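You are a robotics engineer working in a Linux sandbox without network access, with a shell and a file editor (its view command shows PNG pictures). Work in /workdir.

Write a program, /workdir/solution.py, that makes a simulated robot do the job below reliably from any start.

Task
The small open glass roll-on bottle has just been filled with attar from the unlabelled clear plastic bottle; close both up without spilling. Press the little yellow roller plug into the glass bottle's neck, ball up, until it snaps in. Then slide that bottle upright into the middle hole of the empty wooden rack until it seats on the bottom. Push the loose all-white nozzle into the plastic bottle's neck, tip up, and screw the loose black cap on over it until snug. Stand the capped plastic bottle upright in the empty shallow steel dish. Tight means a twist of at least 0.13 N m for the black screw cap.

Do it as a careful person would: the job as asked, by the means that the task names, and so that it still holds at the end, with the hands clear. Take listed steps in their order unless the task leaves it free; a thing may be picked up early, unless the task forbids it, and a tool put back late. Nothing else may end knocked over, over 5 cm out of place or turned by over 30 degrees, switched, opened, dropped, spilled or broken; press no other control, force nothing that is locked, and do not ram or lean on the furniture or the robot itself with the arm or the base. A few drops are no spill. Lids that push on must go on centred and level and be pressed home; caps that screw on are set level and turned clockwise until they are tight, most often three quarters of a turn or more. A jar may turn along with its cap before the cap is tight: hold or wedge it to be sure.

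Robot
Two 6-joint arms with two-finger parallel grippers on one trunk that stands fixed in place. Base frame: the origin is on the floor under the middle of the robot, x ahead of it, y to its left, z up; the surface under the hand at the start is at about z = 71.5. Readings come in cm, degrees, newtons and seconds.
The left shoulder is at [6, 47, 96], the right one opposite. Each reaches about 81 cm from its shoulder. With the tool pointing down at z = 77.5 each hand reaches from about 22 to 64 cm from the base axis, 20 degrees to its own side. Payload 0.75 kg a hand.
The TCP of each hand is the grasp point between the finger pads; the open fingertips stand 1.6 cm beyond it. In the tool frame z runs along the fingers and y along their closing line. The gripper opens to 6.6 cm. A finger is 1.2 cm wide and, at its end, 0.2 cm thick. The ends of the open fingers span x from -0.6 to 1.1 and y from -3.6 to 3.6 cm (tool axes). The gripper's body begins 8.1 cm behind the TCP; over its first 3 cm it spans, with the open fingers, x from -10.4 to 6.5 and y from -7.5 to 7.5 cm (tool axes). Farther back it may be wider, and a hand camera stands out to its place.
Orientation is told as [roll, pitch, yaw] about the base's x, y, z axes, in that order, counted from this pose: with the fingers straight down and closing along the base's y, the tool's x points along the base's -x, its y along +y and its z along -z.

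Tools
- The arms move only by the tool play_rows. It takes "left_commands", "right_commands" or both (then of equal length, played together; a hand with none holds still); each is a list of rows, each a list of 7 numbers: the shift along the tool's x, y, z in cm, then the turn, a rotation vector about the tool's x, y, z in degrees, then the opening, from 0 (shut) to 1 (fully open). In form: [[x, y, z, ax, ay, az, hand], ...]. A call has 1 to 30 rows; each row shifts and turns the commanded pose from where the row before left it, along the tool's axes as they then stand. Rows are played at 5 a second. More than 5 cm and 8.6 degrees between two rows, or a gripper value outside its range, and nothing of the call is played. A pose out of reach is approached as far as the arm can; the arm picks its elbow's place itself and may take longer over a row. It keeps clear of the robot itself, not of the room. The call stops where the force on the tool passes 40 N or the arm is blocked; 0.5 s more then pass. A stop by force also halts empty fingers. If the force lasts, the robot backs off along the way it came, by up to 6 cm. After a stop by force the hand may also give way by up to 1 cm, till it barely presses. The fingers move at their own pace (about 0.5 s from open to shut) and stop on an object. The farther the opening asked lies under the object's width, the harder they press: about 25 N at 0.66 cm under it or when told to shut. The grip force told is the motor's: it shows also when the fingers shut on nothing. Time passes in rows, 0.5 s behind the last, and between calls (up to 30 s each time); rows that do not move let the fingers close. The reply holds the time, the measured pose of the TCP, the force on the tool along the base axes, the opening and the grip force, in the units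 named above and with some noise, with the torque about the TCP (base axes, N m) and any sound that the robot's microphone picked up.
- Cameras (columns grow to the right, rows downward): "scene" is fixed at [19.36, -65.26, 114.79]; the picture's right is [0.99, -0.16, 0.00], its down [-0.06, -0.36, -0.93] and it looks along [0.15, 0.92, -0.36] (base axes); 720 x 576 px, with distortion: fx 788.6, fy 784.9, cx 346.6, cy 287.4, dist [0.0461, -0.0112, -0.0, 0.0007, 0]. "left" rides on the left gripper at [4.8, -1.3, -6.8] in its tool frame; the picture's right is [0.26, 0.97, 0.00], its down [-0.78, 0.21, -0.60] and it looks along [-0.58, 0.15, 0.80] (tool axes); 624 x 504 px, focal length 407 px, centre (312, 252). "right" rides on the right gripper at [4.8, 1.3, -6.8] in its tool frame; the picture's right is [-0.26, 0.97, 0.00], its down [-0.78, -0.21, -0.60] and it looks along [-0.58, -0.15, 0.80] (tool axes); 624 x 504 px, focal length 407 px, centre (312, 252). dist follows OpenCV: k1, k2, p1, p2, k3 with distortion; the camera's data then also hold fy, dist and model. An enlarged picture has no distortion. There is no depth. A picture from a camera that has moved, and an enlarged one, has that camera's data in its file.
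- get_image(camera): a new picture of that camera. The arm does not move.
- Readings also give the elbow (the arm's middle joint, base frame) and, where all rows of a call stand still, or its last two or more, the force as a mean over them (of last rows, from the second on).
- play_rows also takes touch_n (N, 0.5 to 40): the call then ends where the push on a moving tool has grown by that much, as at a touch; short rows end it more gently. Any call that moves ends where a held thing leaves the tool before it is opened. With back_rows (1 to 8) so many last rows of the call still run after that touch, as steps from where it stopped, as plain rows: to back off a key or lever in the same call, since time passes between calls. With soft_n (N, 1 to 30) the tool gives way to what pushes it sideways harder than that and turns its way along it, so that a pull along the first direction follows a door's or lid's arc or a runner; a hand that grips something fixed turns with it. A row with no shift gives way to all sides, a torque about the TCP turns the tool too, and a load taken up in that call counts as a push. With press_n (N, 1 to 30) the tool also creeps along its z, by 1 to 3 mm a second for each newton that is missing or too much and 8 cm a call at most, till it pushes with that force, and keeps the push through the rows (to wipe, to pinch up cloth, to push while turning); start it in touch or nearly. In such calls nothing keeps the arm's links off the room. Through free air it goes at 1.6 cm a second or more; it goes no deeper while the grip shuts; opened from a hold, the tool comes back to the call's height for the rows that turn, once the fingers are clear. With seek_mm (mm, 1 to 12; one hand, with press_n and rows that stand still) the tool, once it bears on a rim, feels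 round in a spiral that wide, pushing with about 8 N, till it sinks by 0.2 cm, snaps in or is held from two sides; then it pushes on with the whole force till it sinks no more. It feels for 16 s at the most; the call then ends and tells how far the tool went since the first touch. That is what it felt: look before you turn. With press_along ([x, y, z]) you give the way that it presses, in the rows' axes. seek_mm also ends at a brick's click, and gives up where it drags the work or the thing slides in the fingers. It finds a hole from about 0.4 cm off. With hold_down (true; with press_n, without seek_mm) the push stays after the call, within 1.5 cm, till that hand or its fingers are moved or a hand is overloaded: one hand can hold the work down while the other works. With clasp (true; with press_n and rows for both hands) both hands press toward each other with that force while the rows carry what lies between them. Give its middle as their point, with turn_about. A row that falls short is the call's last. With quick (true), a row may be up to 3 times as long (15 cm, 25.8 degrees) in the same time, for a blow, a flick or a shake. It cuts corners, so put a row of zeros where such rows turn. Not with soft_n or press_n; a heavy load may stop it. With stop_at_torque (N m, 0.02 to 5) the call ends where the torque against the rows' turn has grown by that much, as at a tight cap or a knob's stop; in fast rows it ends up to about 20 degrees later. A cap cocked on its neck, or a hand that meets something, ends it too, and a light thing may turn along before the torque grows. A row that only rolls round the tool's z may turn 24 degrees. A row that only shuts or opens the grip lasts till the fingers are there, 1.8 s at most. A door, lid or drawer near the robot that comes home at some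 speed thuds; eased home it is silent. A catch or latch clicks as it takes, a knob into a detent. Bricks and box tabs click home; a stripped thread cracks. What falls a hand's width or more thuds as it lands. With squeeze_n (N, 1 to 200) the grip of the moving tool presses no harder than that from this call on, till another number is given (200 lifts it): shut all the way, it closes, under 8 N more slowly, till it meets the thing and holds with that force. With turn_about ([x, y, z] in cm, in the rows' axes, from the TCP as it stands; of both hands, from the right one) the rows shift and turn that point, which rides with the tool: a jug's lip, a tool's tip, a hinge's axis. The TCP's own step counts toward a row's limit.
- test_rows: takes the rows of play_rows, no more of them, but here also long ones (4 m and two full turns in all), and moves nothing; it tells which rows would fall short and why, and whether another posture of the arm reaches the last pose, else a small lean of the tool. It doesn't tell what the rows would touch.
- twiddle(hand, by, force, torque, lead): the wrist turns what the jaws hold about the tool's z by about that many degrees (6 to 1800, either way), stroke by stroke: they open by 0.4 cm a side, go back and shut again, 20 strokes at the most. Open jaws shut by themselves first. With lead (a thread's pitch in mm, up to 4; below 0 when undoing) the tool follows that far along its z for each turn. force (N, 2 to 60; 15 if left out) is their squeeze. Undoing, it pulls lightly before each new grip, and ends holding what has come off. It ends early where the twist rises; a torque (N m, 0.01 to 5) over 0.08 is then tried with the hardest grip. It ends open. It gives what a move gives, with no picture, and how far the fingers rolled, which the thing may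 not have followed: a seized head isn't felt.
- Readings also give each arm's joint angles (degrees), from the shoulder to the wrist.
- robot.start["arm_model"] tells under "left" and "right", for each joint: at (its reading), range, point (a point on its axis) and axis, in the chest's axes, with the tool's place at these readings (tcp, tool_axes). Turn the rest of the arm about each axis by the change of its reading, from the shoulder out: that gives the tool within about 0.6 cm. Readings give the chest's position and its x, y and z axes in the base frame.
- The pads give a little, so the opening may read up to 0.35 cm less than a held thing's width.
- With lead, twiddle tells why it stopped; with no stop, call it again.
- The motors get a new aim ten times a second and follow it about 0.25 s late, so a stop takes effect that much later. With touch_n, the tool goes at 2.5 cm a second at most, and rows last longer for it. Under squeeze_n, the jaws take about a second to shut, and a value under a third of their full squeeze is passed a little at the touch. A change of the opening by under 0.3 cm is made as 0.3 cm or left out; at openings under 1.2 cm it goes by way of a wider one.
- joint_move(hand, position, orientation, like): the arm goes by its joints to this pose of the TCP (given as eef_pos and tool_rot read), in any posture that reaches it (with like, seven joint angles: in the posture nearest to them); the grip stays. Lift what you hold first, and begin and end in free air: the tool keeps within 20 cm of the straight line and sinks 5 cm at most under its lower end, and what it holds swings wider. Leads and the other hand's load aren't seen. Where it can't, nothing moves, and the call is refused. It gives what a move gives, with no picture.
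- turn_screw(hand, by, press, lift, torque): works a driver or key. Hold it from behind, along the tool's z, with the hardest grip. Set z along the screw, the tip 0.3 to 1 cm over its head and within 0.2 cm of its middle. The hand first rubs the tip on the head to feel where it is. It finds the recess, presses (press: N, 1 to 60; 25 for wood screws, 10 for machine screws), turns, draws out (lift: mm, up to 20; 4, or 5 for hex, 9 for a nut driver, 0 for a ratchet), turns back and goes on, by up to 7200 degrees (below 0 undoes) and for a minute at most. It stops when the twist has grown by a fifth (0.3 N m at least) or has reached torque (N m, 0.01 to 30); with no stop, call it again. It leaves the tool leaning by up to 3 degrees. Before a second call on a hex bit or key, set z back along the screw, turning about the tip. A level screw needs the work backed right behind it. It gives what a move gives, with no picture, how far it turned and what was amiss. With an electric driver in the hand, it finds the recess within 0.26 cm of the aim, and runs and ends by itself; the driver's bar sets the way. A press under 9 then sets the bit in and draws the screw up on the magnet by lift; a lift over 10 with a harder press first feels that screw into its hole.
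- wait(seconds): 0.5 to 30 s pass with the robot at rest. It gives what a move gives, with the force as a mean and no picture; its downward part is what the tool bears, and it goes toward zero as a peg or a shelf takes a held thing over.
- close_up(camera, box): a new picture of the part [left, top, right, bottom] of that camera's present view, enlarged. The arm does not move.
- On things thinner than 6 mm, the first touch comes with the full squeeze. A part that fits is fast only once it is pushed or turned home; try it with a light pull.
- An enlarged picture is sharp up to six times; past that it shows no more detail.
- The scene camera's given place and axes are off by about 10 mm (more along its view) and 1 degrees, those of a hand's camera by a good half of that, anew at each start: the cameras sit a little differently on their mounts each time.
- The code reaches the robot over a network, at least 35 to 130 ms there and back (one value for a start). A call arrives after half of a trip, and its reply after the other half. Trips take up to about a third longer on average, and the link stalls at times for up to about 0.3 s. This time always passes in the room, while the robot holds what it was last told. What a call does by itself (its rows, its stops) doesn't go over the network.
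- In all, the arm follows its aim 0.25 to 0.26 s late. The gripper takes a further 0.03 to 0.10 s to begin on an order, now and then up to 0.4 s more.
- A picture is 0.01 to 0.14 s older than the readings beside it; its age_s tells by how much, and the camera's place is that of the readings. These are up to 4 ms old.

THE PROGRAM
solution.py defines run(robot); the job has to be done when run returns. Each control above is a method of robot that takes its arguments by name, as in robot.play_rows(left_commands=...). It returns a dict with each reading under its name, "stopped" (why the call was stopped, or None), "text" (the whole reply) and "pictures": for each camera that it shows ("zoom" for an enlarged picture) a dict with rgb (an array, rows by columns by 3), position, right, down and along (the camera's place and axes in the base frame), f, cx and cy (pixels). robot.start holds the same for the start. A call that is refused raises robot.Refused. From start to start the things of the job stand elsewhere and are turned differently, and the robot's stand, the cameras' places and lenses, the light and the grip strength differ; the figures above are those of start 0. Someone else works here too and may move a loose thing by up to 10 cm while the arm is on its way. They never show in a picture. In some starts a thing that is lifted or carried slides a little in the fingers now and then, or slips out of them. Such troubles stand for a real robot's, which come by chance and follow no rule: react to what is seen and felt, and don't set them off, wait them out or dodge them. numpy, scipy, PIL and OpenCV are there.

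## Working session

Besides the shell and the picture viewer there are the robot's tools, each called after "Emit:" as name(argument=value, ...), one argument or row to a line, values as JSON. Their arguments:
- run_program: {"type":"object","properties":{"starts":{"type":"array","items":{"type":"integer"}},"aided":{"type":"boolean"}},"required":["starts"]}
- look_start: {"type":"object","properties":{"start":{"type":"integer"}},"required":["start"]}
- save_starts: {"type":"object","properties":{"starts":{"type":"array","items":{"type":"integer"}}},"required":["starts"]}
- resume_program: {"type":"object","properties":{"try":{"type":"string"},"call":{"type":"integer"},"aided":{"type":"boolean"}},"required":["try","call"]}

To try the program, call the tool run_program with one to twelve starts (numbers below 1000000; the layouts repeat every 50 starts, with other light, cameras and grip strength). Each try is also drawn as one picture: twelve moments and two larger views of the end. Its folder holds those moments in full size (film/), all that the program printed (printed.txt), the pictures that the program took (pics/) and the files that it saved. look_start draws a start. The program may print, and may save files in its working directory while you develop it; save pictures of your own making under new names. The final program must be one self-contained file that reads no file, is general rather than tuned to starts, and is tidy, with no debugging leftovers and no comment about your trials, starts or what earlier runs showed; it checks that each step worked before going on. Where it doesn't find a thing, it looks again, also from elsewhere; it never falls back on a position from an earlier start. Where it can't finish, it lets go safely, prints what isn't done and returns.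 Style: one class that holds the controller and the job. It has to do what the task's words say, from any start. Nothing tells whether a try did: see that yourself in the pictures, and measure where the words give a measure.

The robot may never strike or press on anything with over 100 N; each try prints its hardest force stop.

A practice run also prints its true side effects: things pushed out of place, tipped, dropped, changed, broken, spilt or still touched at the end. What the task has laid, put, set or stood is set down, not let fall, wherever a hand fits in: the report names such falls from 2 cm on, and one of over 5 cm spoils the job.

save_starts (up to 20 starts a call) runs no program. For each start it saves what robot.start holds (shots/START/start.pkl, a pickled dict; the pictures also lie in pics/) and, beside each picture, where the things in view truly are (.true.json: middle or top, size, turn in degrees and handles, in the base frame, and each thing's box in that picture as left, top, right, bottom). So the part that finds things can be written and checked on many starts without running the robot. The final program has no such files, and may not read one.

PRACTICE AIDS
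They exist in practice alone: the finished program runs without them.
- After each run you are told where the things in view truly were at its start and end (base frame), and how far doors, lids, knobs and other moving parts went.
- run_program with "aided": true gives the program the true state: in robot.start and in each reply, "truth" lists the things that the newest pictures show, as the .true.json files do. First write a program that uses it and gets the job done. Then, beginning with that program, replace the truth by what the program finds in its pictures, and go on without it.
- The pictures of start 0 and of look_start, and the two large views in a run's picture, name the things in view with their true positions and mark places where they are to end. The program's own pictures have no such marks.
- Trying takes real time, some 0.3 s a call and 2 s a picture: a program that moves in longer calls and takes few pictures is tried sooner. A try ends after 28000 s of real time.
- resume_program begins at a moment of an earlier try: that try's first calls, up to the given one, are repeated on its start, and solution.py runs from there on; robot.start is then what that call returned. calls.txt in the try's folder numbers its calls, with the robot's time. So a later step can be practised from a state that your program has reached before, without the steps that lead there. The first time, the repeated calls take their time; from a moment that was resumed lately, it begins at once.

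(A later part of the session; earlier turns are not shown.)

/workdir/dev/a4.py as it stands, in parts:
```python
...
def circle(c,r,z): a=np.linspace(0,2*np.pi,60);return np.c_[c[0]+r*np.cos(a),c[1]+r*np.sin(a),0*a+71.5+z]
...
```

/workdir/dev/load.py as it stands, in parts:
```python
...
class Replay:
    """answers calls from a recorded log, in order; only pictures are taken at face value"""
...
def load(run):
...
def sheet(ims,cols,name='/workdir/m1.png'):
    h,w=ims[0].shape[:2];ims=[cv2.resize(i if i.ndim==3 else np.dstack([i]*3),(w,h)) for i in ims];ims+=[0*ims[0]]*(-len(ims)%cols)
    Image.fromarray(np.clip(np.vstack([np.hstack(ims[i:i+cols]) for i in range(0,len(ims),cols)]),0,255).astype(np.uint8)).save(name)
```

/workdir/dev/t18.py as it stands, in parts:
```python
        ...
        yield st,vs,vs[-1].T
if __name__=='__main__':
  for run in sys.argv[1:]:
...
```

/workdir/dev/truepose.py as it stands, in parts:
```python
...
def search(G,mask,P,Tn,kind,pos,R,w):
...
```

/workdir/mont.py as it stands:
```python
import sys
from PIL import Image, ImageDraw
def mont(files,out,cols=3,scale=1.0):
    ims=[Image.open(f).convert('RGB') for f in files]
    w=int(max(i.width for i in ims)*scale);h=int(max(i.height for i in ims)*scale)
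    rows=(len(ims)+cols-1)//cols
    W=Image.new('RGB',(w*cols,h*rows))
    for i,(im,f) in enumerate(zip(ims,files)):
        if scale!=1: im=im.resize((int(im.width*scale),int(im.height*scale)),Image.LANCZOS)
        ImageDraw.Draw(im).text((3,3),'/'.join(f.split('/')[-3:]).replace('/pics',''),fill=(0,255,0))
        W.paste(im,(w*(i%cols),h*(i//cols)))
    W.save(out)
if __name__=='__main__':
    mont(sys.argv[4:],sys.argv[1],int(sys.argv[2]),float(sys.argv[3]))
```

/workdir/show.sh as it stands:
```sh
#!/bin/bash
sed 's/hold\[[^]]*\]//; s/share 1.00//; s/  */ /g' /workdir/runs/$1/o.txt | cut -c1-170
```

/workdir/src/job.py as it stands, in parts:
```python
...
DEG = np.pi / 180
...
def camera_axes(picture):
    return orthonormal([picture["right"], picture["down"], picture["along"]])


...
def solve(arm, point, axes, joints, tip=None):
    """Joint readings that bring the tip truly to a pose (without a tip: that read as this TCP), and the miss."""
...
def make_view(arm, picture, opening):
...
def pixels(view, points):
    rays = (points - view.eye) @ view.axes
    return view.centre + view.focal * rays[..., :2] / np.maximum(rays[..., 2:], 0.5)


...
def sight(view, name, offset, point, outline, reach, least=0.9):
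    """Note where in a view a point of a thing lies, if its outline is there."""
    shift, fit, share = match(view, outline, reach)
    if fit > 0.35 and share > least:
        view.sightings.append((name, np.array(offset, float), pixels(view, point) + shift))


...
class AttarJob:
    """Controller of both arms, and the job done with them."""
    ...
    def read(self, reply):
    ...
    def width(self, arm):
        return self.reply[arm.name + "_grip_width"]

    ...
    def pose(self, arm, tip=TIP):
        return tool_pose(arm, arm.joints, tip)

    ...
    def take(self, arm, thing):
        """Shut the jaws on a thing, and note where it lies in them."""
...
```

```bash
cd /workdir && cat dev/t24.py; python3 dev/t24.py 054_start339 262 291 right cap plas nozz | cut -c1-230
```

```text
import pickle,sys,numpy as np
run,a,b,arm=sys.argv[1],int(sys.argv[2]),int(sys.argv[3]),sys.argv[4];names=sys.argv[5:]
D=pickle.load(open('/workdir/runs/%s/log.pkl'%run,'rb'))
for i in range(a,b):
    n,kw,r=D['log'][i]
    if r and arm+'_eef_pos' in r:
        T=[t for k in names for t in r.get('truth',[]) if k in t['name']]
        rows=kw.get(arm+'_commands')
        print(i+1,n[:4],len(rows or []),'op%.2f'%(rows[-1][6]*6.6) if rows else '',r[arm+'_eef_pos'],r[arm+'_wrist_force'],r[arm+'_grip_width'],r[arm+'_gripper_force'],*['%s%s/%s'%(t['name'][:4],t['centre'],t['tilt']) for t in T])
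263 play 1 op4.44 [43.01, -11.29, 74.51] [2.4, 2.4, -0.7] 4.42 0.1 blac[43.0, -11.0, 72.8]/0 gold[60.0, 50.2, 73.0]/0 gold[61.0, 53.1, 73.0]/0 gold[62.5, 51.0, 73.0]/0 stee[62.5, 51.0, 72.3]/0 plai[32.8, 0.4, 76.1]/0 whit[32.8, 0.
264 play 1 op0.00 [42.99, -11.24, 74.5] [3.6, 3.0, 0.2] 2.47 33.3 blac[42.9, -10.9, 72.8]/0 gold[60.0, 50.2, 73.0]/0 gold[61.0, 53.1, 73.0]/0 gold[62.5, 51.0, 73.0]/0 stee[62.5, 51.0, 72.3]/0 plai[32.8, 0.4, 76.1]/0 whit[32.8, 0.4
265 wait 0  [42.98, -11.23, 74.5] [3.5, 2.7, 0.0] 2.47 33.2 blac[42.9, -10.9, 72.8]/0 gold[60.0, 50.2, 73.0]/0 gold[61.0, 53.1, 73.0]/0 gold[62.5, 51.0, 73.0]/0 stee[62.5, 51.0, 72.3]/0 plai[32.8, 0.4, 76.1]/0 whit[32.8, 0.4, 80.7
266 play 1 op0.00 [42.83, -11.35, 75.28] [8.1, 7.2, -7.5] 2.47 32.7 blac[42.8, -11.0, 73.6]/1 gold[60.0, 50.2, 73.0]/0 gold[61.0, 53.1, 73.0]/0 gold[62.5, 51.0, 73.0]/0 stee[62.5, 51.0, 72.3]/0 plai[32.8, 0.4, 76.1]/0 whit[32.8, 0
267 play 1 op0.00 [42.8, -11.34, 75.63] [10.2, 8.4, -7.9] 2.47 33.1 blac[42.8, -11.0, 73.9]/1 gold[60.0, 50.2, 73.0]/0 gold[61.0, 53.1, 73.0]/0 gold[62.5, 51.0, 73.0]/0 stee[62.5, 51.0, 72.3]/0 plai[32.8, 0.4, 76.1]/0 whit[32.8, 0
268 play 13 op0.00 [35.91, -5.3, 75.87] [-8.2, -11.4, 3.7] 2.47 33.0 blac[35.8, -5.0, 74.1]/0 gold[60.0, 50.2, 73.0]/0 gold[61.0, 53.1, 73.0]/0 gold[62.5, 51.0, 73.0]/0 stee[62.5, 51.0, 72.3]/0 plai[32.8, 0.4, 76.1]/0 whit[32.8, 0
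269 play 8 op0.00 [35.83, -5.37, 86.06] [-1.8, -2.1, -7.7] 2.47 33.6 blac[35.9, -5.1, 84.3]/0 gold[60.0, 50.2, 73.0]/0 gold[61.0, 53.1, 73.0]/0 gold[62.5, 51.0, 73.0]/0 stee[62.5, 51.0, 72.3]/0 plai[32.8, 0.4, 76.1]/0 whit[32.8, 0
270 play 11 op0.00 [30.26, -0.56, 86.15] [-10.0, -17.5, 0.1] 2.42 31.0 blac[30.3, -0.2, 84.4]/0 gold[60.0, 50.2, 73.0]/0 gold[61.0, 53.1, 73.0]/0 gold[62.5, 51.0, 73.0]/0 stee[62.5, 51.0, 72.3]/0 plai[32.8, 0.4, 76.1]/0 whit[32.8,
271 play 1 op0.00 [30.31, -0.59, 86.1] [3.5, 5.8, 3.9] 2.42 31.1 blac[30.4, -0.2, 84.3]/0 gold[60.0, 50.2, 73.0]/0 gold[61.0, 53.1, 73.0]/0 gold[62.5, 51.0, 73.0]/0 stee[62.5, 51.0, 72.3]/0 plai[32.8, 0.4, 76.1]/0 whit[32.8, 0.4, 
272 wait 0  [30.35, -0.6, 86.07] [1.9, 5.5, 4.0] 2.42 31.4 blac[30.4, -0.3, 84.3]/0 gold[60.0, 50.2, 73.0]/0 gold[61.0, 53.1, 73.0]/0 gold[62.5, 51.0, 73.0]/0 stee[62.5, 51.0, 72.3]/0 plai[32.8, 0.4, 76.1]/0 whit[32.8, 0.4, 80.7]/
274 play 4 op0.00 [32.58, 0.05, 85.73] [-12.6, -19.4, -0.9] 2.42 30.8 blac[32.6, 0.4, 83.9]/0 gold[60.0, 50.2, 73.0]/0 gold[61.0, 53.1, 73.0]/0 gold[62.5, 51.0, 73.0]/0 stee[62.5, 51.0, 72.3]/0 plai[32.8, 0.4, 76.1]/0 whit[32.8, 0
275 play 2 op0.00 [32.55, 0.04, 84.7] [-5.7, -9.6, 2.9] 2.42 30.8 blac[32.6, 0.4, 82.9]/1 gold[60.0, 50.2, 73.0]/0 gold[61.0, 53.1, 73.0]/0 gold[62.5, 51.0, 73.0]/0 stee[62.5, 51.0, 72.3]/0 plai[32.8, 0.4, 76.1]/0 whit[32.8, 0.4, 
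276 play 2 op0.00 [32.54, 0.05, 84.2] [-9.0, -15.4, 2.3] 2.42 31.4 blac[32.6, 0.4, 82.4]/1 gold[60.0, 50.2, 73.0]/0 gold[61.0, 53.1, 73.0]/0 gold[62.5, 51.0, 73.0]/0 stee[62.5, 51.0, 72.3]/0 plai[32.8, 0.4, 76.1]/0 whit[32.8, 0.4,
277 play 12 op0.00 [32.7, 0.35, 84.03] [-1.4, -3.2, 6.3] 2.42 31.0 blac[32.7, 0.7, 82.2]/0 gold[60.0, 50.2, 73.0]/0 gold[61.0, 53.1, 73.0]/0 gold[62.5, 51.0, 73.0]/0 stee[62.5, 51.0, 72.3]/0 plai[33.1, 0.6, 76.1]/0 whit[33.1, 0.6,
278 play 12 op0.00 [32.67, 0.14, 84.03] [3.0, 3.5, 8.7] 2.42 31.0 blac[32.7, 0.4, 82.2]/0 gold[60.0, 50.2, 73.0]/0 gold[61.0, 53.1, 73.0]/0 gold[62.5, 51.0, 73.0]/0 stee[62.5, 51.0, 72.3]/0 plai[33.0, 0.4, 76.1]/0 whit[33.0, 0.4, 
279 play 12 op0.00 [32.59, -0.06, 83.97] [0.3, 1.2, 6.9] 2.4 30.6 blac[32.6, 0.2, 82.2]/1 gold[60.0, 50.2, 73.0]/0 gold[61.0, 53.1, 73.0]/0 gold[62.5, 51.0, 73.0]/0 stee[62.5, 51.0, 72.3]/0 plai[32.9, 0.1, 76.1]/0 whit[32.9, 0.1, 
280 play 12 op0.00 [32.68, 0.19, 83.94] [-1.6, -1.8, 7.2] 2.42 30.4 blac[32.7, 0.5, 82.2]/2 gold[60.0, 50.2, 73.0]/0 gold[61.0, 53.1, 73.0]/0 gold[62.5, 51.0, 73.0]/0 stee[62.5, 51.0, 72.3]/0 plai[33.1, 0.4, 76.1]/0 whit[33.1, 0.4
281 play 12 op0.00 [32.45, 0.17, 83.88] [8.0, 11.9, 9.7] 2.42 31.3 blac[32.4, 0.5, 82.2]/4 gold[60.0, 50.2, 73.0]/0 gold[61.0, 53.1, 73.0]/0 gold[62.5, 51.0, 73.0]/0 stee[62.5, 51.0, 72.3]/0 plai[33.1, 0.5, 76.1]/0 whit[33.1, 0.5,
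282 play 12 op0.00 [32.76, -0.02, 83.82] [3.0, 3.5, 7.4] 2.42 31.1 blac[32.8, 0.3, 82.2]/5 gold[60.0, 50.2, 73.0]/0 gold[61.0, 53.1, 73.0]/0 gold[62.5, 51.0, 73.0]/0 stee[62.5, 51.0, 72.3]/0 plai[33.6, 0.4, 76.1]/0 whit[33.6, 0.4,
283 play 12 op0.00 [32.71, 0.06, 83.84] [1.3, 2.2, 9.2] 2.42 31.1 blac[32.7, 0.4, 82.2]/5 gold[60.0, 50.2, 73.0]/0 gold[61.0, 53.1, 73.0]/0 gold[62.5, 51.0, 73.0]/0 stee[62.5, 51.0, 72.3]/0 plai[33.4, 0.3, 76.1]/0 whit[33.4, 0.3, 
284 play 12 op0.00 [32.58, 0.01, 83.85] [7.5, 9.2, 9.5] 2.42 30.8 blac[32.5, 0.3, 82.2]/5 gold[60.0, 50.2, 73.0]/0 gold[61.0, 53.1, 73.0]/0 gold[62.5, 51.0, 73.0]/0 stee[62.5, 51.0, 72.3]/0 plai[33.4, 0.4, 76.1]/0 whit[33.4, 0.4, 
285 play 12 op0.00 [32.81, -0.17, 83.74] [2.7, 5.1, 7.7] 2.42 30.7 blac[32.8, 0.2, 82.1]/10 gold[60.0, 50.2, 73.0]/0 gold[61.0, 53.1, 73.0]/0 gold[62.5, 51.0, 73.0]/0 stee[62.5, 51.0, 72.3]/0 plai[33.7, 0.4, 76.1]/0 whit[33.7, 0.4
286 play 12 op0.00 [32.95, -0.09, 83.71] [4.0, 5.0, 7.6] 2.4 31.3 blac[32.8, 0.3, 82.1]/10 gold[60.0, 50.2, 73.0]/0 gold[61.0, 53.1, 73.0]/0 gold[62.5, 51.0, 73.0]/0 stee[62.5, 51.0, 72.3]/0 plai[33.6, 0.5, 76.1]/0 whit[33.6, 0.5,
287 play 2 op0.00 [32.86, -0.3, 83.77] [12.2, 19.1, 2.1] 2.4 31.2 blac[32.8, 0.1, 82.2]/11 gold[60.0, 50.2, 73.0]/0 gold[61.0, 53.1, 73.0]/0 gold[62.5, 51.0, 73.0]/0 stee[62.5, 51.0, 72.3]/0 plai[33.6, 0.4, 76.1]/1 whit[33.5, 0.3,
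288 play 1 op4.44 [32.86, -0.53, 83.63] [-0.6, 0.5, -3.4] 4.42 0.1 blac[32.5, 0.6, 81.6]/41 gold[60.0, 50.2, 73.0]/0 gold[61.0, 53.1, 73.0]/0 gold[62.5, 51.0, 73.0]/0 stee[62.5, 51.0, 72.3]/0 plai[33.6, 0.6, 76.1]/0 whit[33.6, 0.6
289 play 17 op4.44 [32.79, -0.57, 83.58] [7.8, 14.0, -1.9] 4.42 0.0 blac[32.7, 0.8, 81.6]/35 gold[60.0, 50.2, 73.0]/0 gold[61.0, 53.1, 73.0]/0 gold[62.5, 51.0, 73.0]/0 stee[62.5, 51.0, 72.3]/0 plai[33.6, 0.6, 76.1]/0 whit[33.6, 0.
290 wait 0  [32.78, -0.58, 83.58] [8.7, 13.0, -0.8] 4.42 0.0 blac[32.7, 0.8, 81.6]/35 gold[60.0, 50.2, 73.0]/0 gold[61.0, 53.1, 73.0]/0 gold[62.5, 51.0, 73.0]/0 stee[62.5, 51.0, 72.3]/0 plai[33.6, 0.6, 76.1]/0 whit[33.6, 0.6, 80.7
```

```bash
cd /workdir && ./show.sh 054_start342 | awk '/screw_cap/{f=1} f' | head -60
```

```text
#243 t304 screw_cap
#243 t304 stand_up cap
#243 t304 pick right cap yaw49/lean0 [0.02 0. 1.68]
#251 t315 measure cap [ 32.98 -15.8 71.5 ] moved [ 0.02 -0.01 0. ] fit 0.66 cap[33.0, -16.0, 72.8]/0
#254 t318 measure cap [ 32.98 -15.83 71.5 ] moved [-0. -0.03 0. ] fit 0.68 cap[33.0, -16.0, 72.8]/0
#256 t320 /settle [ 32.82 -16.01 73.31] w4.44 F[-0.2, 0.3, 4.4] Mz-0.01
#258 t322 play settle [ 32.76 -16.11 72.65] w4.44 F[2.7, 0.7, -1.7] Mz-0.00
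#258 t322 /settle [ 32.76 -16.11 72.65] w4.44 F[2.7, 0.7, -1.7] Mz-0.00
#260 t323 measure cap [ 32.97 -15.82 71.5 ] moved [-0.01 0.01 0. ] fit 0.66 cap[33.0, -16.0, 72.8]/0
#261 t324 play settle [ 32.76 -16.09 72.66] w4.44 F[-0.3, -1.2, -2.1] Mz-0.04
#261 t324 /settle [ 32.76 -16.09 72.66] w4.44 F[-0.3, -1.2, -2.1] Mz-0.04
#263 t327 /take [ 33. -15.84 71.5 ] cap[33.1, -16.1, 72.8]/0 w2.45 F[1.3, 1.1, -0.1] Mz-0.05
#263 t327 enter right plastic bottle yaw-163/lean0 0.60
#263 t327 haul right [27.87 -2.74 71.5 ] yaw-163/lean0 11.42
#270 t338 measure plastic bottle [29.96 -1.89 71.5 ] moved [-0.09 0.19 0. ] fit 0.53 plas[30.1, -2.1, 76.1]/0
#272 t341 play twist_in [29.86 -2.07 81.38] cap[30.2, -2.0, 82.7]/1 w2.45 F[-4.9, -9.2, 4.0] Mz-0.04
#273 t342 play twist_in [29.88 -2.01 80.96] cap[30.2, -1.9, 82.3]/1 w2.45 F[-8.8, -15.4, 3.2] Mz-0.00
#274 t345 play twist_in [30.06 -1.61 80.89] cap[30.4, -1.6, 82.2]/0 w2.45 F[-8.1, -15.4, 4.1] Mz-0.07
#275 t348 play twist_in [29.97 -1.74 80.88] cap[30.3, -1.7, 82.2]/2 w2.45 F[-3.3, -4.9, 6.7] Mz-0.08
#276 t351 play twist_in [29.95 -2.02 80.85] cap[30.3, -1.9, 82.2]/3 w2.45 F[-2.0, -4.1, 6.8] Mz-0.01
#277 t354 play twist_in [29.99 -1.87 80.84] cap[30.3, -1.8, 82.2]/2 w2.45 F[-1.8, -2.0, 7.5] Mz-0.02
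#278 t357 play twist_in [29.96 -1.87 80.82] cap[30.3, -1.8, 82.2]/3 w2.45 F[-3.3, -5.7, 6.2] Mz-0.05
#279 t360 play twist_in [30.1 -1.94 80.82] cap[30.4, -1.9, 82.2]/3 w2.45 F[-1.6, -0.6, 6.6] Mz-0.05
#280 t363 play twist_in [29.92 -1.8 80.77] cap[30.2, -1.7, 82.2]/3 w2.42 F[-7.8, -14.4, 3.5] Mz-0.05
#281 t366 play twist_in [29.82 -2.02 80.75] cap[30.1, -1.9, 82.2]/5 w2.42 F[-2.2, -5.0, 6.5] Mz-0.04
#282 t369 play twist_in [30.15 -1.93 80.75] cap[30.4, -1.9, 82.2]/4 w2.42 F[-6.4, -11.0, 3.5] Mz-0.04
#283 t372 play twist_in [29.8 -1.71 80.68] cap[30.1, -1.7, 82.2]/5 w2.42 F[-1.9, -1.7, 8.2] Mz-0.11
#283 t372 regrip right plastic bottle 0.00 [8.59 9.34]
#284 t374 play ease [29.8 -1.71 80.68] cap[30.1, -1.7, 82.2]/5 w2.42 F[2.3, 2.2, -0.8] Mz0.01
#286 t379 play roll [29.6 -1.85 81.87] w4.42 F[-2.1, -4.0, -2.3] Mz0.06
#288 t380 measure cap [29.78 -1.35 80.09] moved [-0.01 0.36 0. ] fit 0.50 cap[30.2, -1.5, 81.6]/42
#289 t384 play roll [30.1 -1.72 81.8 ] w4.42 F[4.1, 9.2, 0.3] Mz-0.05
#292 t387 /settle [30.06 -1.22 81.21] w4.42 F[4.1, 4.1, 2.4] Mz-0.02
#294 t389 /take [29.78 -1.35 80.09] cap[30.2, -1.3, 82.3]/32 w2.40 F[1.5, 0.9, 2.7] Mz-0.03
#295 t392 play roll [29.22 -1.75 79.52] cap[29.7, -1.9, 81.8]/31 w2.40 F[-3.7, -6.2, 7.1] Mz0.06
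#296 t395 play roll [29.12 -1.02 79.46] cap[29.3, -1.3, 81.7]/33 w2.40 F[-4.3, -5.3, 9.0] Mz0.12
#297 t397 play roll [29.6 -1.18 79.32] cap[29.5, -1.2, 81.6]/38 w2.40 F[2.1, 3.4, 13.0] Mz0.16
#298 t400 play roll [30.13 -1.3 79.33] cap[30.1, -1.0, 81.6]/39 w2.40 F[0.4, -2.5, 12.6] Mz0.10
#298 t400 regrip right plastic bottle 4.89 [8.10]
#299 t401 play ease [30.13 -1.36 79.34] cap[30.1, -1.1, 81.6]/39 w2.40 F[4.9, 7.0, 0.3] Mz-0.04
#301 t407 play roll [29.59 -1.69 80.3 ] w4.42 F[2.0, 3.0, -2.1] Mz-0.02
#303 t408 measure cap [30.48 -0.91 79.6 ] moved [0.35 0.43 0. ] fit 0.36 cap[30.2, -1.0, 81.6]/40
#304 t413 play roll [30.11 -1.44 80.52] w4.42 F[-3.8, -5.6, -1.0] Mz-0.01
#307 t416 /settle [30.71 -0.83 80.7 ] w4.42 F[-5.3, -7.6, 0.2] Mz-0.02
#308 t417 TEXT None heard: thud
#308 t417 !!MOVED cap [30.2 -1. 81.6] cap[14.9, -4.4, 66.5]/113 [31.09 -0.86 80.93] [27.99 41.83 96.76]
#309 t418 TEXT None heard: thud, thud, thud, thud
#310 t419 TEXT None heard: thud
#310 t419 play ease [30.51 -1.02 79.61] cap[14.9, -4.4, 66.5]/113 w0.00 F[-3.2, -6.4, -1.6] Mz0.01
#312 t422 /release [31. -1.04 83.42] w4.44 F[1.4, 0.2, -9.6] Mz0.04
#312 t422 TROUBLE screw_cap the cap wasn't gripped properly take:1076 < regrip:1267 < screw_cap:1340
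#312 t422 clear_hands
#313 t423 survey
#385 t521 stock dish [-0.07 0.45] plas None
#385 t521 TROUBLE survey the plastic bottle isn't to be seen survey:852
#385 t521 clear_hands
#385 t521 survey
#459 t625 stock dish [-0.08 0.42] plas None
#459 t625 TROUBLE survey the plastic bottle isn't to be seen survey:852
#459 t625 clear_hands
```

```bash
cd /workdir && python3 mont.py m1.png 3 1.0 runs/054_start339/v273.jpg runs/054_start339/v262.jpg runs/054_start339/v291.jpg runs/054_start342/v270.jpg runs/054_start342/v260.jpg runs/054_start342/v288.jpg
```

```text
(no output)
```

View /workdir/m1.png

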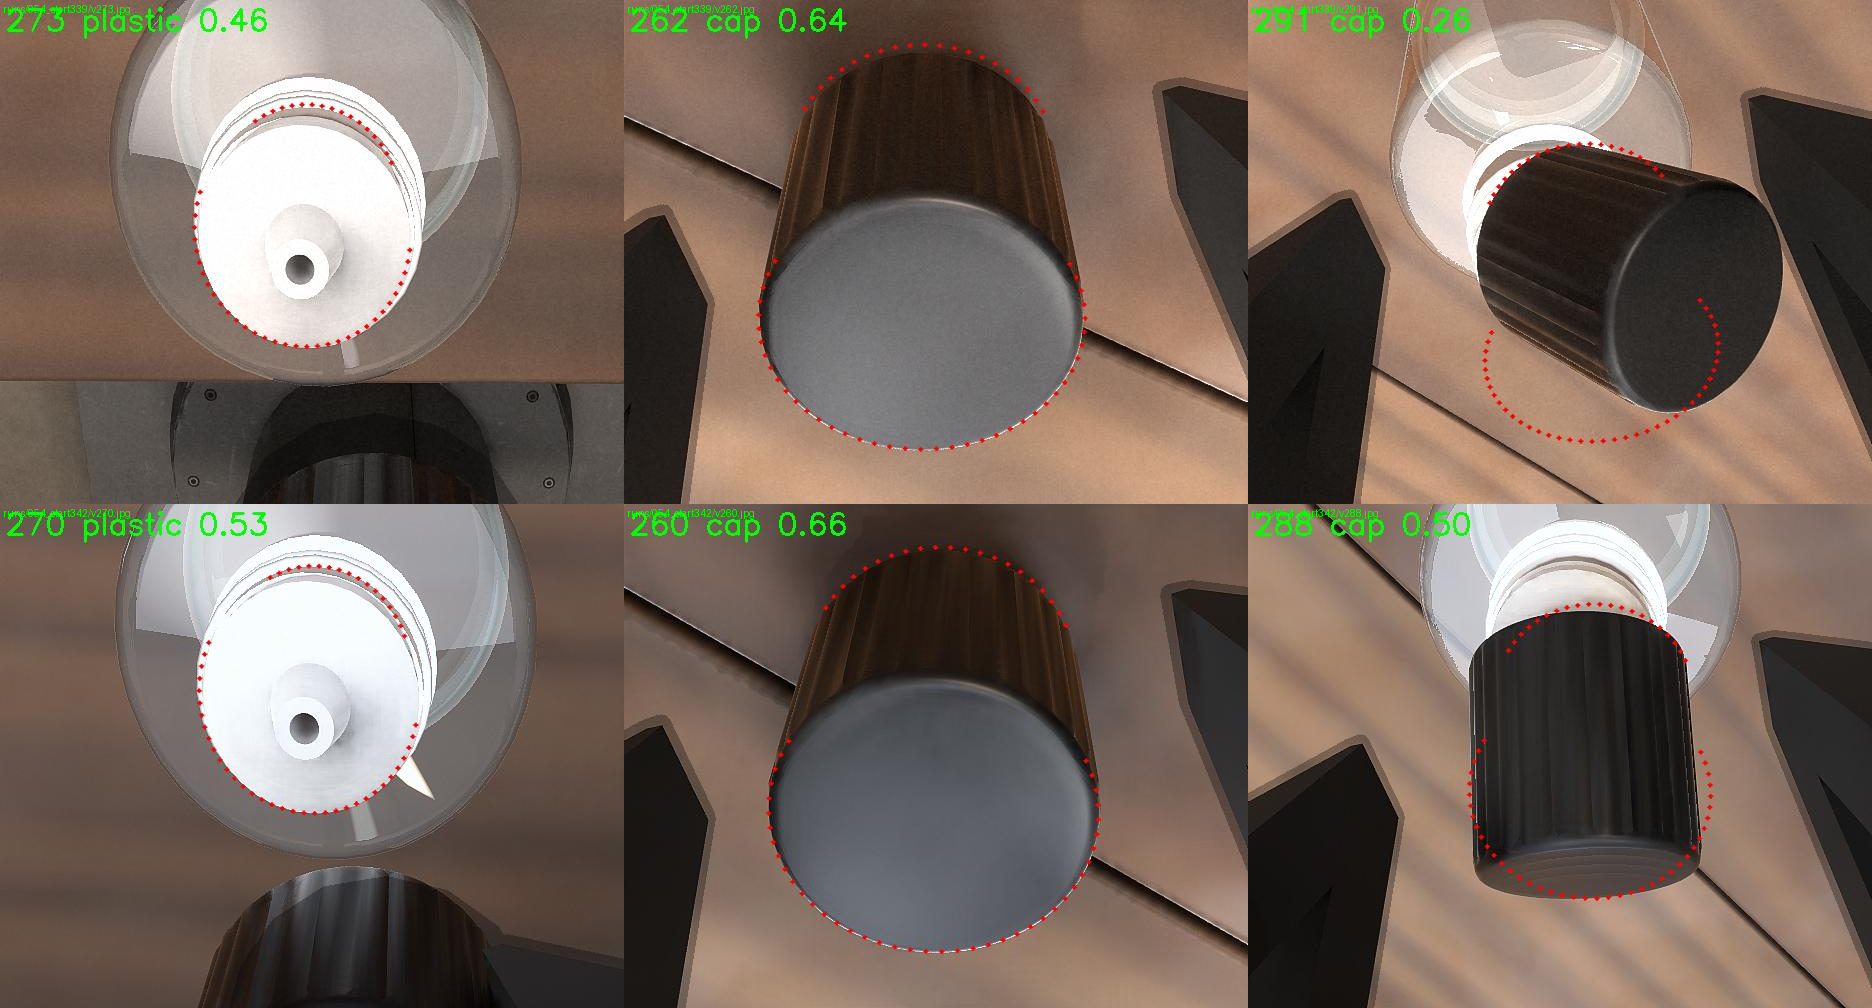

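```bash
cd /workdir && cat > dev/t25.py <<'E'
"""relative error of load and bottle at entry, in the tool frame; calls needed"""
import re,sys,glob,numpy as np
np.set_printoptions(precision=2,suppress=True,linewidth=200,sign=' ')
def vec(s): return np.array([float(x) for x in s.replace(',',' ').split()])
rows=[]
for f in sorted(sum([glob.glob('/workdir/runs/%s_*/o.txt'%n) for n in sys.argv[1:]],[])):
    L=open(f).read().split('\n');yaw=None
    for i,l in enumerate(L):
        m=re.search(r' enter (\w+) (\w+) bottle yaw(-?\d+)',l)
        if m: arm,yaw=m[1],float(m[3]);first=1
        m=re.search(r'measure (plastic|glass) bottle \[([^]]*)\].*(?:plas|glas)\[([^]]*)\]',l)
        if m and yaw is not None and i+1<len(L) and 'twist_in' in L[i+1]:
            eb=vec(m[2])[:2]-vec(m[3])[:2];T=[]
            for k in L[i+1:]:
                n=re.search(r'play twist_in \[([^]]*)\] hold\[([^]]*)\] (\w+)\[([^]]*)\]/(\d+)',k)
                if not n: 
                    if 'SLID' in k or 'TEXT' in k: continue
                    break
                T.append((vec(n[1]),vec(n[4]),n[3]))
            if len(T)<3: continue
            a=np.radians(yaw);A=np.array([[-np.cos(a),-np.sin(a)],[-np.sin(a),np.cos(a)]])
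            el=np.mean([t[0][:2]-t[1][:2] for t in T[:2]],axis=0);b=vec(m[3])[:2]
            rows.append((T[0][2],arm,f.split('/')[-2],yaw,A@(eb-el),A@(T[1][1][:2]-b),A@(T[2][1][:2]-b),len(T)-2))
for r in sorted(rows,key=lambda r:r[:2]): print(r[0],r[1],r[2],'%4d'%r[3],'bias',r[4],'before',r[5],'after1',r[6],'calls',r[7])
for k in sorted({r[:2] for r in rows}):
    B=np.array([r[4] for r in rows if r[:2]==k]);print(k,len(B),B.mean(0),B.std(0))
E
python3 dev/t25.py 048 054 045 044 043 042 041 040 039
```

```text
cap right 048_start253 -161 bias [ 0.2  -0.09] before [ 0.13 -0.06] after1 [ 0.25 -0.12] calls 2
cap right 048_start254 -161 bias [ 0.05  0.2 ] before [ 0.19  0.07] after1 [ 0.06  0.13] calls 2
cap right 048_start259 -165 bias [ 0.12 -0.11] before [ 0.15 -0.17] after1 [ 0.12 -0.07] calls 2
cap right 048_start265 -162 bias [ 0.05  0.14] before [ 0.03  0.22] after1 [ 0.03  0.22] calls 2
cap right 048_start276 -165 bias [-0.09 -0.19] before [-0.07 -0.12] after1 [ 0.03 -0.1 ] calls 3
cap right 048_start291 -162 bias [ 0.02 -0.16] before [ 0.16 -0.16] after1 [ 0.03 -0.1 ] calls 3
cap right 048_start295 -162 bias [-0.2   0.21] before [-0.22  0.35] after1 [-0.06  0.19] calls 3
cap right 054_start301 -163 bias [ 0.18 -0.12] before [ 0.1   0.03] after1 [ 0.25 -0.13] calls 2
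cap right 054_start314 -162 bias [-0.26  0.04] before [-0.22  0.03] after1 [-0.16  0.16] calls 3
cap right 054_start317 -165 bias [-0.27  0.2 ] before [-0.37  0.21] after1 [-0.22  0.04] calls 7
cap right 054_start320 -165 bias [-0.05  0.15] before [-0.12  0.07] after1 [ 0.19  0.05] calls 2
cap right 054_start335 -163 bias [-0.28  0.13] before [-0.25  0.13] after1 [-0.22  0.04] calls 10
cap right 054_start335 -163 bias [ 0.32  0.2 ] before [ 0.26  0.18] after1 [ 0.63 -0.02] calls 6
cap right 054_start339 -165 bias [-0.15 -0.14] before [-0.19 -0.05] after1 [-0.02 -0.32] calls 10
cap right 054_start342 -163 bias [ 0.27 -0.23] before [ 0.15 -0.16] after1 [ 0.43 -0.39] calls 10
cap right 054_start347 -163 bias [ 0.07  0.22] before [ 0.13  0.25] after1 [ 0.1   0.03] calls 2
nozz left 048_start253  -63 bias [-0.14 -0.02] before [-0.22 -0.  ] after1 [-0.31 -0.05] calls 2
nozz left 048_start254  -62 bias [ 2.24  0.51] before [ 2.31  0.55] after1 [ 2.4  0.6] calls 2
nozz left 048_start254  -66 bias [-0.03 -0.09] before [-0.18 -0.08] after1 [-0.18 -0.08] calls 3
nozz left 048_start259  -60 bias [-0.12 -0.06] before [-0.4  -0.11] after1 [-0.26 -0.15] calls 9
nozz left 048_start259  -60 bias [-0.13 -0.02] before [-0.19  0.12] after1 [-0.09 -0.05] calls 4
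nozz left 048_start265  -65 bias [ 0.   -0.02] before [-0.04  0.09] after1 [ 0.22 -0.01] calls 2
nozz left 048_start276  -60 bias [-0.06  0.05] before [-0.14  0.04] after1 [-0.04 -0.14] calls 2
nozz left 048_start291  -65 bias [-0.01  0.02] before [-0.04  0.09] after1 [ 0.13 -0.05] calls 1
nozz left 048_start295  -65 bias [-0.11  0.06] before [-0.13  0.05] after1 [-0.09 -0.04] calls 2
nozz left 054_start301 -124 bias [-0.26  0.09] before [-0.3   0.08] after1 [-0.22  0.03] calls 5
nozz left 054_start314 -111 bias [ 0.02  0.02] before [-0.09  0.04] after1 [ 0.19 -0.07] calls 1
nozz left 054_start317  -60 bias [-0.18 -0.01] before [-0.09 -0.05] after1 [-0.19  0.12] calls 6
nozz left 054_start320  -60 bias [ 0.05  0.06] before [ 0.  0.] after1 [ 0.05 -0.09] calls 3
nozz left 054_start335  -64 bias [-0.02  0.09] before [ 0.05  0.13] after1 [ 0.04 -0.09] calls 1
nozz left 054_start339  -60 bias [-0.07  0.09] before [-0.14  0.04] after1 [ 0.26  0.15] calls 1
nozz left 054_start342  -64 bias [ 0.03 -0.  ] before [ 0.09  0.04] after1 [ 0.18 -0.14] calls 2
nozz left 054_start347  -62 bias [-0.03 -0.03] before [-0.09 -0.05] after1 [ 0.14 -0.04] calls 1
plug left 048_start253  -13 bias [ 0.06  0.03] before [ 0.12  0.07] after1 [ 0.22  0.05] calls 2
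plug left 048_start254  -65 bias [ 0.02 -0.05] before [ 0.04 -0.09] after1 [ 0.04 -0.09] calls 3
plug left 048_start259  -36 bias [ 0.1  -0.13] before [ 0.02 -0.14] after1 [ 0.14  0.02] calls 1
plug left 048_start265  -27 bias [ 0.09 -0.05] before [ 0.  0.] after1 [ 0.18  0.13] calls 2
plug left 048_start276  -28 bias [ 0.08 -0.01] before [ 0.14  0.04] after1 [ 0.22 -0.01] calls 1
plug left 048_start291  -58 bias [ 0.07  0.01] before [ 0.14 -0.03] after1 [ 0.  0.] calls 2
plug left 048_start295  -59 bias [ 0.03  0.08] before [-0.19  0.12] after1 [ 0.17  0.1 ] calls 2
plug left 048_start297  -59 bias [ 0.07 -0.09] before [ 0.19 -0.12] after1 [ 0.24 -0.21] calls 9
plug left 054_start301  -58 bias [ 0.02 -0.04] before [-0.03 -0.14] after1 [ 0.22  0.02] calls 2
plug left 054_start308  -53 bias [ 0.06  0.06] before [ 0.  0.] after1 [ 0.08  0.06] calls 2
plug left 054_start314  -44 bias [ 0.03  0.07] before [ 0.  0.] after1 [ 0.14  0.  ] calls 1
plug left 054_start317  -63 bias [-0.12  0.1 ] before [-0.13  0.04] after1 [-0.13  0.04] calls 3
plug left 054_start320  -52 bias [-0.01  0.  ] before [ 0.14 -0.02] after1 [ 0.2 -0.1] calls 1
plug left 054_start335  -54 bias [-0.    0.06] before [ 0.22  0.04] after1 [-0.06  0.08] calls 1
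plug left 054_start339 -153 bias [ 0.03  0.19] before [-0.    0.22] after1 [ 0.  0.] calls 1
plug left 054_start342  -60 bias [-0.1  -0.05] before [-0.09 -0.05] after1 [ 0.05 -0.09] calls 1
plug left 054_start347  -59 bias [ 0.07 -0.06] before [-0.09 -0.05] after1 [ 0.05 -0.09] calls 2
('cap', 'right') 16 [-0.    0.03] [ 0.19  0.16]
('nozz', 'left') 17 [ 0.07  0.04] [ 0.55  0.13]
('plug', 'left') 17 [ 0.03  0.01] [ 0.06  0.08]
```

```bash
cd /workdir && cat dev/load.py; ls dev | tr '\n' ' '; ls runs/054_start342/pics | tail -30 | tr '\n' ' '; grep -n "take\|measure" runs/054_start342/o.txt | sed -n '20,40p' | cut -c1-200
```

```text
import sys,pickle,glob,os,time; sys.path.insert(0,'/workdir/src')
import job as J
from job import *
from PIL import Image
np.set_printoptions(precision=2,suppress=True,linewidth=200)
NM={'plug':'roller plug','glass':'roll-on bottle','rack':'bottle rack','nozzle':'white nozzle','plastic':'plain plastic bottle','cap':'black screw cap','dish':'steel drip dish'}
def pics(run):
    return sorted((f for f in glob.glob(run+'/pics/*.png') if not os.path.basename(f).startswith('000')),key=lambda f:int(os.path.basename(f).split('_')[0]))
class Replay:
    """answers calls from a recorded log, in order; only pictures are taken at face value"""
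    class Refused(Exception): pass
    def __init__(s,run):
        D=pickle.load(open(run+'/log.pkl','rb'));s.start=D['start'];s.log=D['log'];F=iter(pics(run));s.T={t['name']:t for t in s.start.get('truth',[])};s.T0=dict(s.T)
        for n,kw,r in s.log:
            for c,p in (r or {}).get('pictures',{}).items(): p['file']=next(F)
            for t in (r or {}).get('truth',[]): s.T0.setdefault(t['name'],t)
    def c(s,n): return np.array(s.T0[NM[n]]['centre'])
def load(run):
    R=Replay(run);job=AttarJob(R);V=[]
    for i,(n,kw,r) in enumerate(R.log):
        if r is None: continue
        for t in r.get('truth',[]): R.T[t['name']]=t
        if 'time' in r: last=r
        if n in('get_image','close_up') and kw['camera']!='scene':
            job.read(last);arm=getattr(job,kw['camera']);p=dict(list(r['pictures'].values())[0]);p['rgb']=np.array(Image.open(p['file']))
            axes=camera_axes(p)@arm.sight.T;arm.joints=solve(arm,p['position']-axes@arm.eye,axes,arm.joints)[0]
            v=make_view(arm,p,job.width(arm));v.file=p['file'];v.kind=n;v.T=dict(R.T);v.call=i+1;V.append(v)
    return R,job,V
RUNS=sorted(glob.glob('/workdir/runs/028_*'))
def sheet(ims,cols,name='/workdir/m1.png'):
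    h,w=ims[0].shape[:2];ims=[cv2.resize(i if i.ndim==3 else np.dstack([i]*3),(w,h)) for i in ims];ims+=[0*ims[0]]*(-len(ims)%cols)
    Image.fromarray(np.clip(np.vstack([np.hstack(ims[i:i+cols]) for i in range(0,len(ims),cols)]),0,255).astype(np.uint8)).save(name)
__pycache__ a1.py a10.py a2.py a3.py a4.py a5.py a6.py a7.py a8.py a9.py b1.py cal.py cal_0.pkl cal_2.pkl ed.py ex.py harness.py lib.py load.py mot.py plan.py plan_new.txt plan_old.txt t1.py t10.py t11.py t12.py t14.py t15.py t16.py t17.py t18.py t19.py t2.py t20.py t21.py t22.py t23.py t24.py t25.py t3.py t4.py t5.py t6.py t7.py t8.py t9.py truepose.py vis.py x_a.py x_b.py x_c.py x_d.py x_e.py x_f.py x_survey.py 600_right.json 600_right.png 604_right.json 604_right.png 608_right.json 608_right.png 613_right.json 613_right.png 617_right.json 617_right.png 621_right.json 621_right.png 628_left.json 628_left.png 632_left.json 632_left.png 636_left.json 636_left.png 640_left.json 640_left.png 645_left.json 645_left.png 649_left.json 649_left.png 653_left.json 653_left.png 657_left.json 657_left.png 661_left.json 661_left.png 104:#251 t315    measure cap [ 32.98 -15.8   71.5 ] moved [ 0.02 -0.01  0.  ] fit 0.66 share 1.00 cap[33.0, -16.0, 72.8]/0
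105:#254 t318    measure cap [ 32.98 -15.83  71.5 ] moved [-0.   -0.03  0.  ] fit 0.68 share 1.00 cap[33.0, -16.0, 72.8]/0
109:#260 t323    measure cap [ 32.97 -15.82  71.5 ] moved [-0.01  0.01  0.  ] fit 0.66 share 1.00 cap[33.0, -16.0, 72.8]/0
112:#263 t327   /take  [ 33.   -15.84  71.5 ] hold[-0.02  0.    2.86] cap[33.1, -16.1, 72.8]/0 w2.45 F[1.3, 1.1, -0.1] Mz-0.05
115:#270 t338    measure plastic bottle [29.96 -1.89 71.5 ] moved [-0.09  0.19  0.  ] fit 0.53 share 1.00 plas[30.1, -2.1, 76.1]/0
131:#288 t380    measure cap [29.78 -1.35 80.09] moved [-0.01  0.36  0.  ] fit 0.50 share 1.00 cap[30.2, -1.5, 81.6]/42
134:#294 t389   /take  [29.78 -1.35 80.09] hold[0.22 0.   2.78] cap[30.2, -1.3, 82.3]/32 w2.40 F[1.5, 0.9, 2.7] Mz-0.03
142:#303 t408    measure cap [30.48 -0.91 79.6 ] moved [0.35 0.43 0.  ] fit 0.36 share 1.00 cap[30.2, -1.0, 81.6]/40
151:#312 t422 TROUBLE screw_cap the cap wasn't gripped properly take:1076 < regrip:1267 < screw_cap:1340
```

```bash
cd /workdir && cat > dev/t26.py <<'E'
"""draw the held cap's expected outline into the picture of the bottle's mouth"""
import re
from load import *
def state(run,step):
    D=pickle.load(open(run+'/log.pkl','rb'));return pickle.loads([b for k,(n,b) in sorted(D['states'].items()) if n==step][0])
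def view_at(run,call,S,R=None):
    R=R or Replay(run);job=AttarJob.__new__(AttarJob);vars(job).update(S);n,kw,r=R.log[call-1];job.read(R.log[call-2][2]);arm=getattr(job,kw['camera'])
    p=dict(list(r['pictures'].values())[0]);p['rgb']=np.array(Image.open(p['file']));axes=camera_axes(p)@arm.sight.T;arm.joints=solve(arm,p['position']-axes@arm.eye,axes,arm.joints)[0]
    return job,arm,make_view(arm,p,job.width(arm))
if __name__=='__main__':
  ims=[]
  for name in sys.argv[1:]:
    run='/workdir/runs/'+name;T=open(run+'/o.txt').read();T=T[T.index(' screw_cap'):]
    hold=np.array([float(x) for x in re.search(r'/take.*hold\[([^]]*)\]',T)[1].split()]);call=int(re.search(r'#(\d+) t\d+ +measure plastic',T)[1])
    job,arm,v=view_at(run,call,state(run,'screw_cap'));foot,axes=job.pose(arm,hold);im=v.rgb.copy();im=(255*(im/255.)**.6).astype(np.uint8)
    for u in pixels(v,foot+1.29*np.array([[np.cos(a),np.sin(a),0] for a in np.arange(0,360,4)*DEG])): cv2.circle(im,tuple((u*16).astype(int)),24,(255,0,0),-1,cv2.LINE_AA,4)
    cv2.putText(im,name,(5,30),0,1,(0,255,0),2);ims.append(im[300:]);print(name,hold,arm.errors[24:],arm.errors[18:21],arm.errors[21:24]/DEG,arm.errors[:6]/DEG)
  sheet(ims,3)
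E
cd dev && python3 t26.py 054_start339 054_start342 054_start317 054_start335 054_start314 048_start295 054_start347 048_start253 048_start254
```

```text
054_start339 [-0.01 -0.    2.74] [0.13 0.02 0.  ] [0.29 0.13 0.16] [-0.14  0.45  0.47] [ 1.45  0.25 -0.32 -4.94 -0.26  0.43]
054_start342 [-0.02  0.    2.86] [-0.02  0.09 -0.01] [-0.3   0.31 -0.18] [ 0.1  -0.18  0.29] [ 0.65  0.05  0.31 -0.53 -0.89  1.27]
054_start317 [0.02 0.   2.92] [ 0.06 -0.06 -0.01] [0.45 0.08 0.3 ] [-0.21  0.23 -0.59] [ 0.38  0.09  0.05 -2.33 -0.8   0.57]
054_start335 [ 0.08 -0.    2.83] [ 0.17 -0.02  0.  ] [-0.24 -0.28 -0.02] [0.24 1.04 0.29] [-0.21 -0.02  0.14  0.26  1.29 -3.1 ]
054_start314 [ 0.02 -0.    2.8 ] [ 0.08 -0.02  0.  ] [-0.13 -0.05  0.02] [-0.26 -0.28 -0.29] [ 0.6   0.1  -0.   -2.03 -1.58 -1.17]
048_start295 [-0.05  0.    2.74] [ 0.08 -0.1   0.  ] [ 0.62 -0.02 -0.05] [ 0.15 -0.53 -0.11] [-1.17 -0.3   0.24  2.77 -0.79  1.41]
054_start347 [0.17 0.   2.8 ] [-0.04 -0.08 -0.04] [-0.67 -0.43  1.3 ] [-0.56  0.02  0.11] [-1.15 -0.37  0.11  3.77 -1.76 -2.34]
048_start253 [-0.08  0.    2.84] [ 0.    0.04 -0.03] [0.32 0.5  0.36] [ 0.52  0.49 -0.38] [-1.04  1.11 -0.7   1.82  3.97 -2.59]
048_start254 [-0.    0.    2.81] [-0.   -0.06 -0.01] [-0.01 -0.54 -0.18] [-0.43 -0.35  0.3 ] [ 0.73  0.4  -0.93  0.44 -0.21 -3.11]
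```

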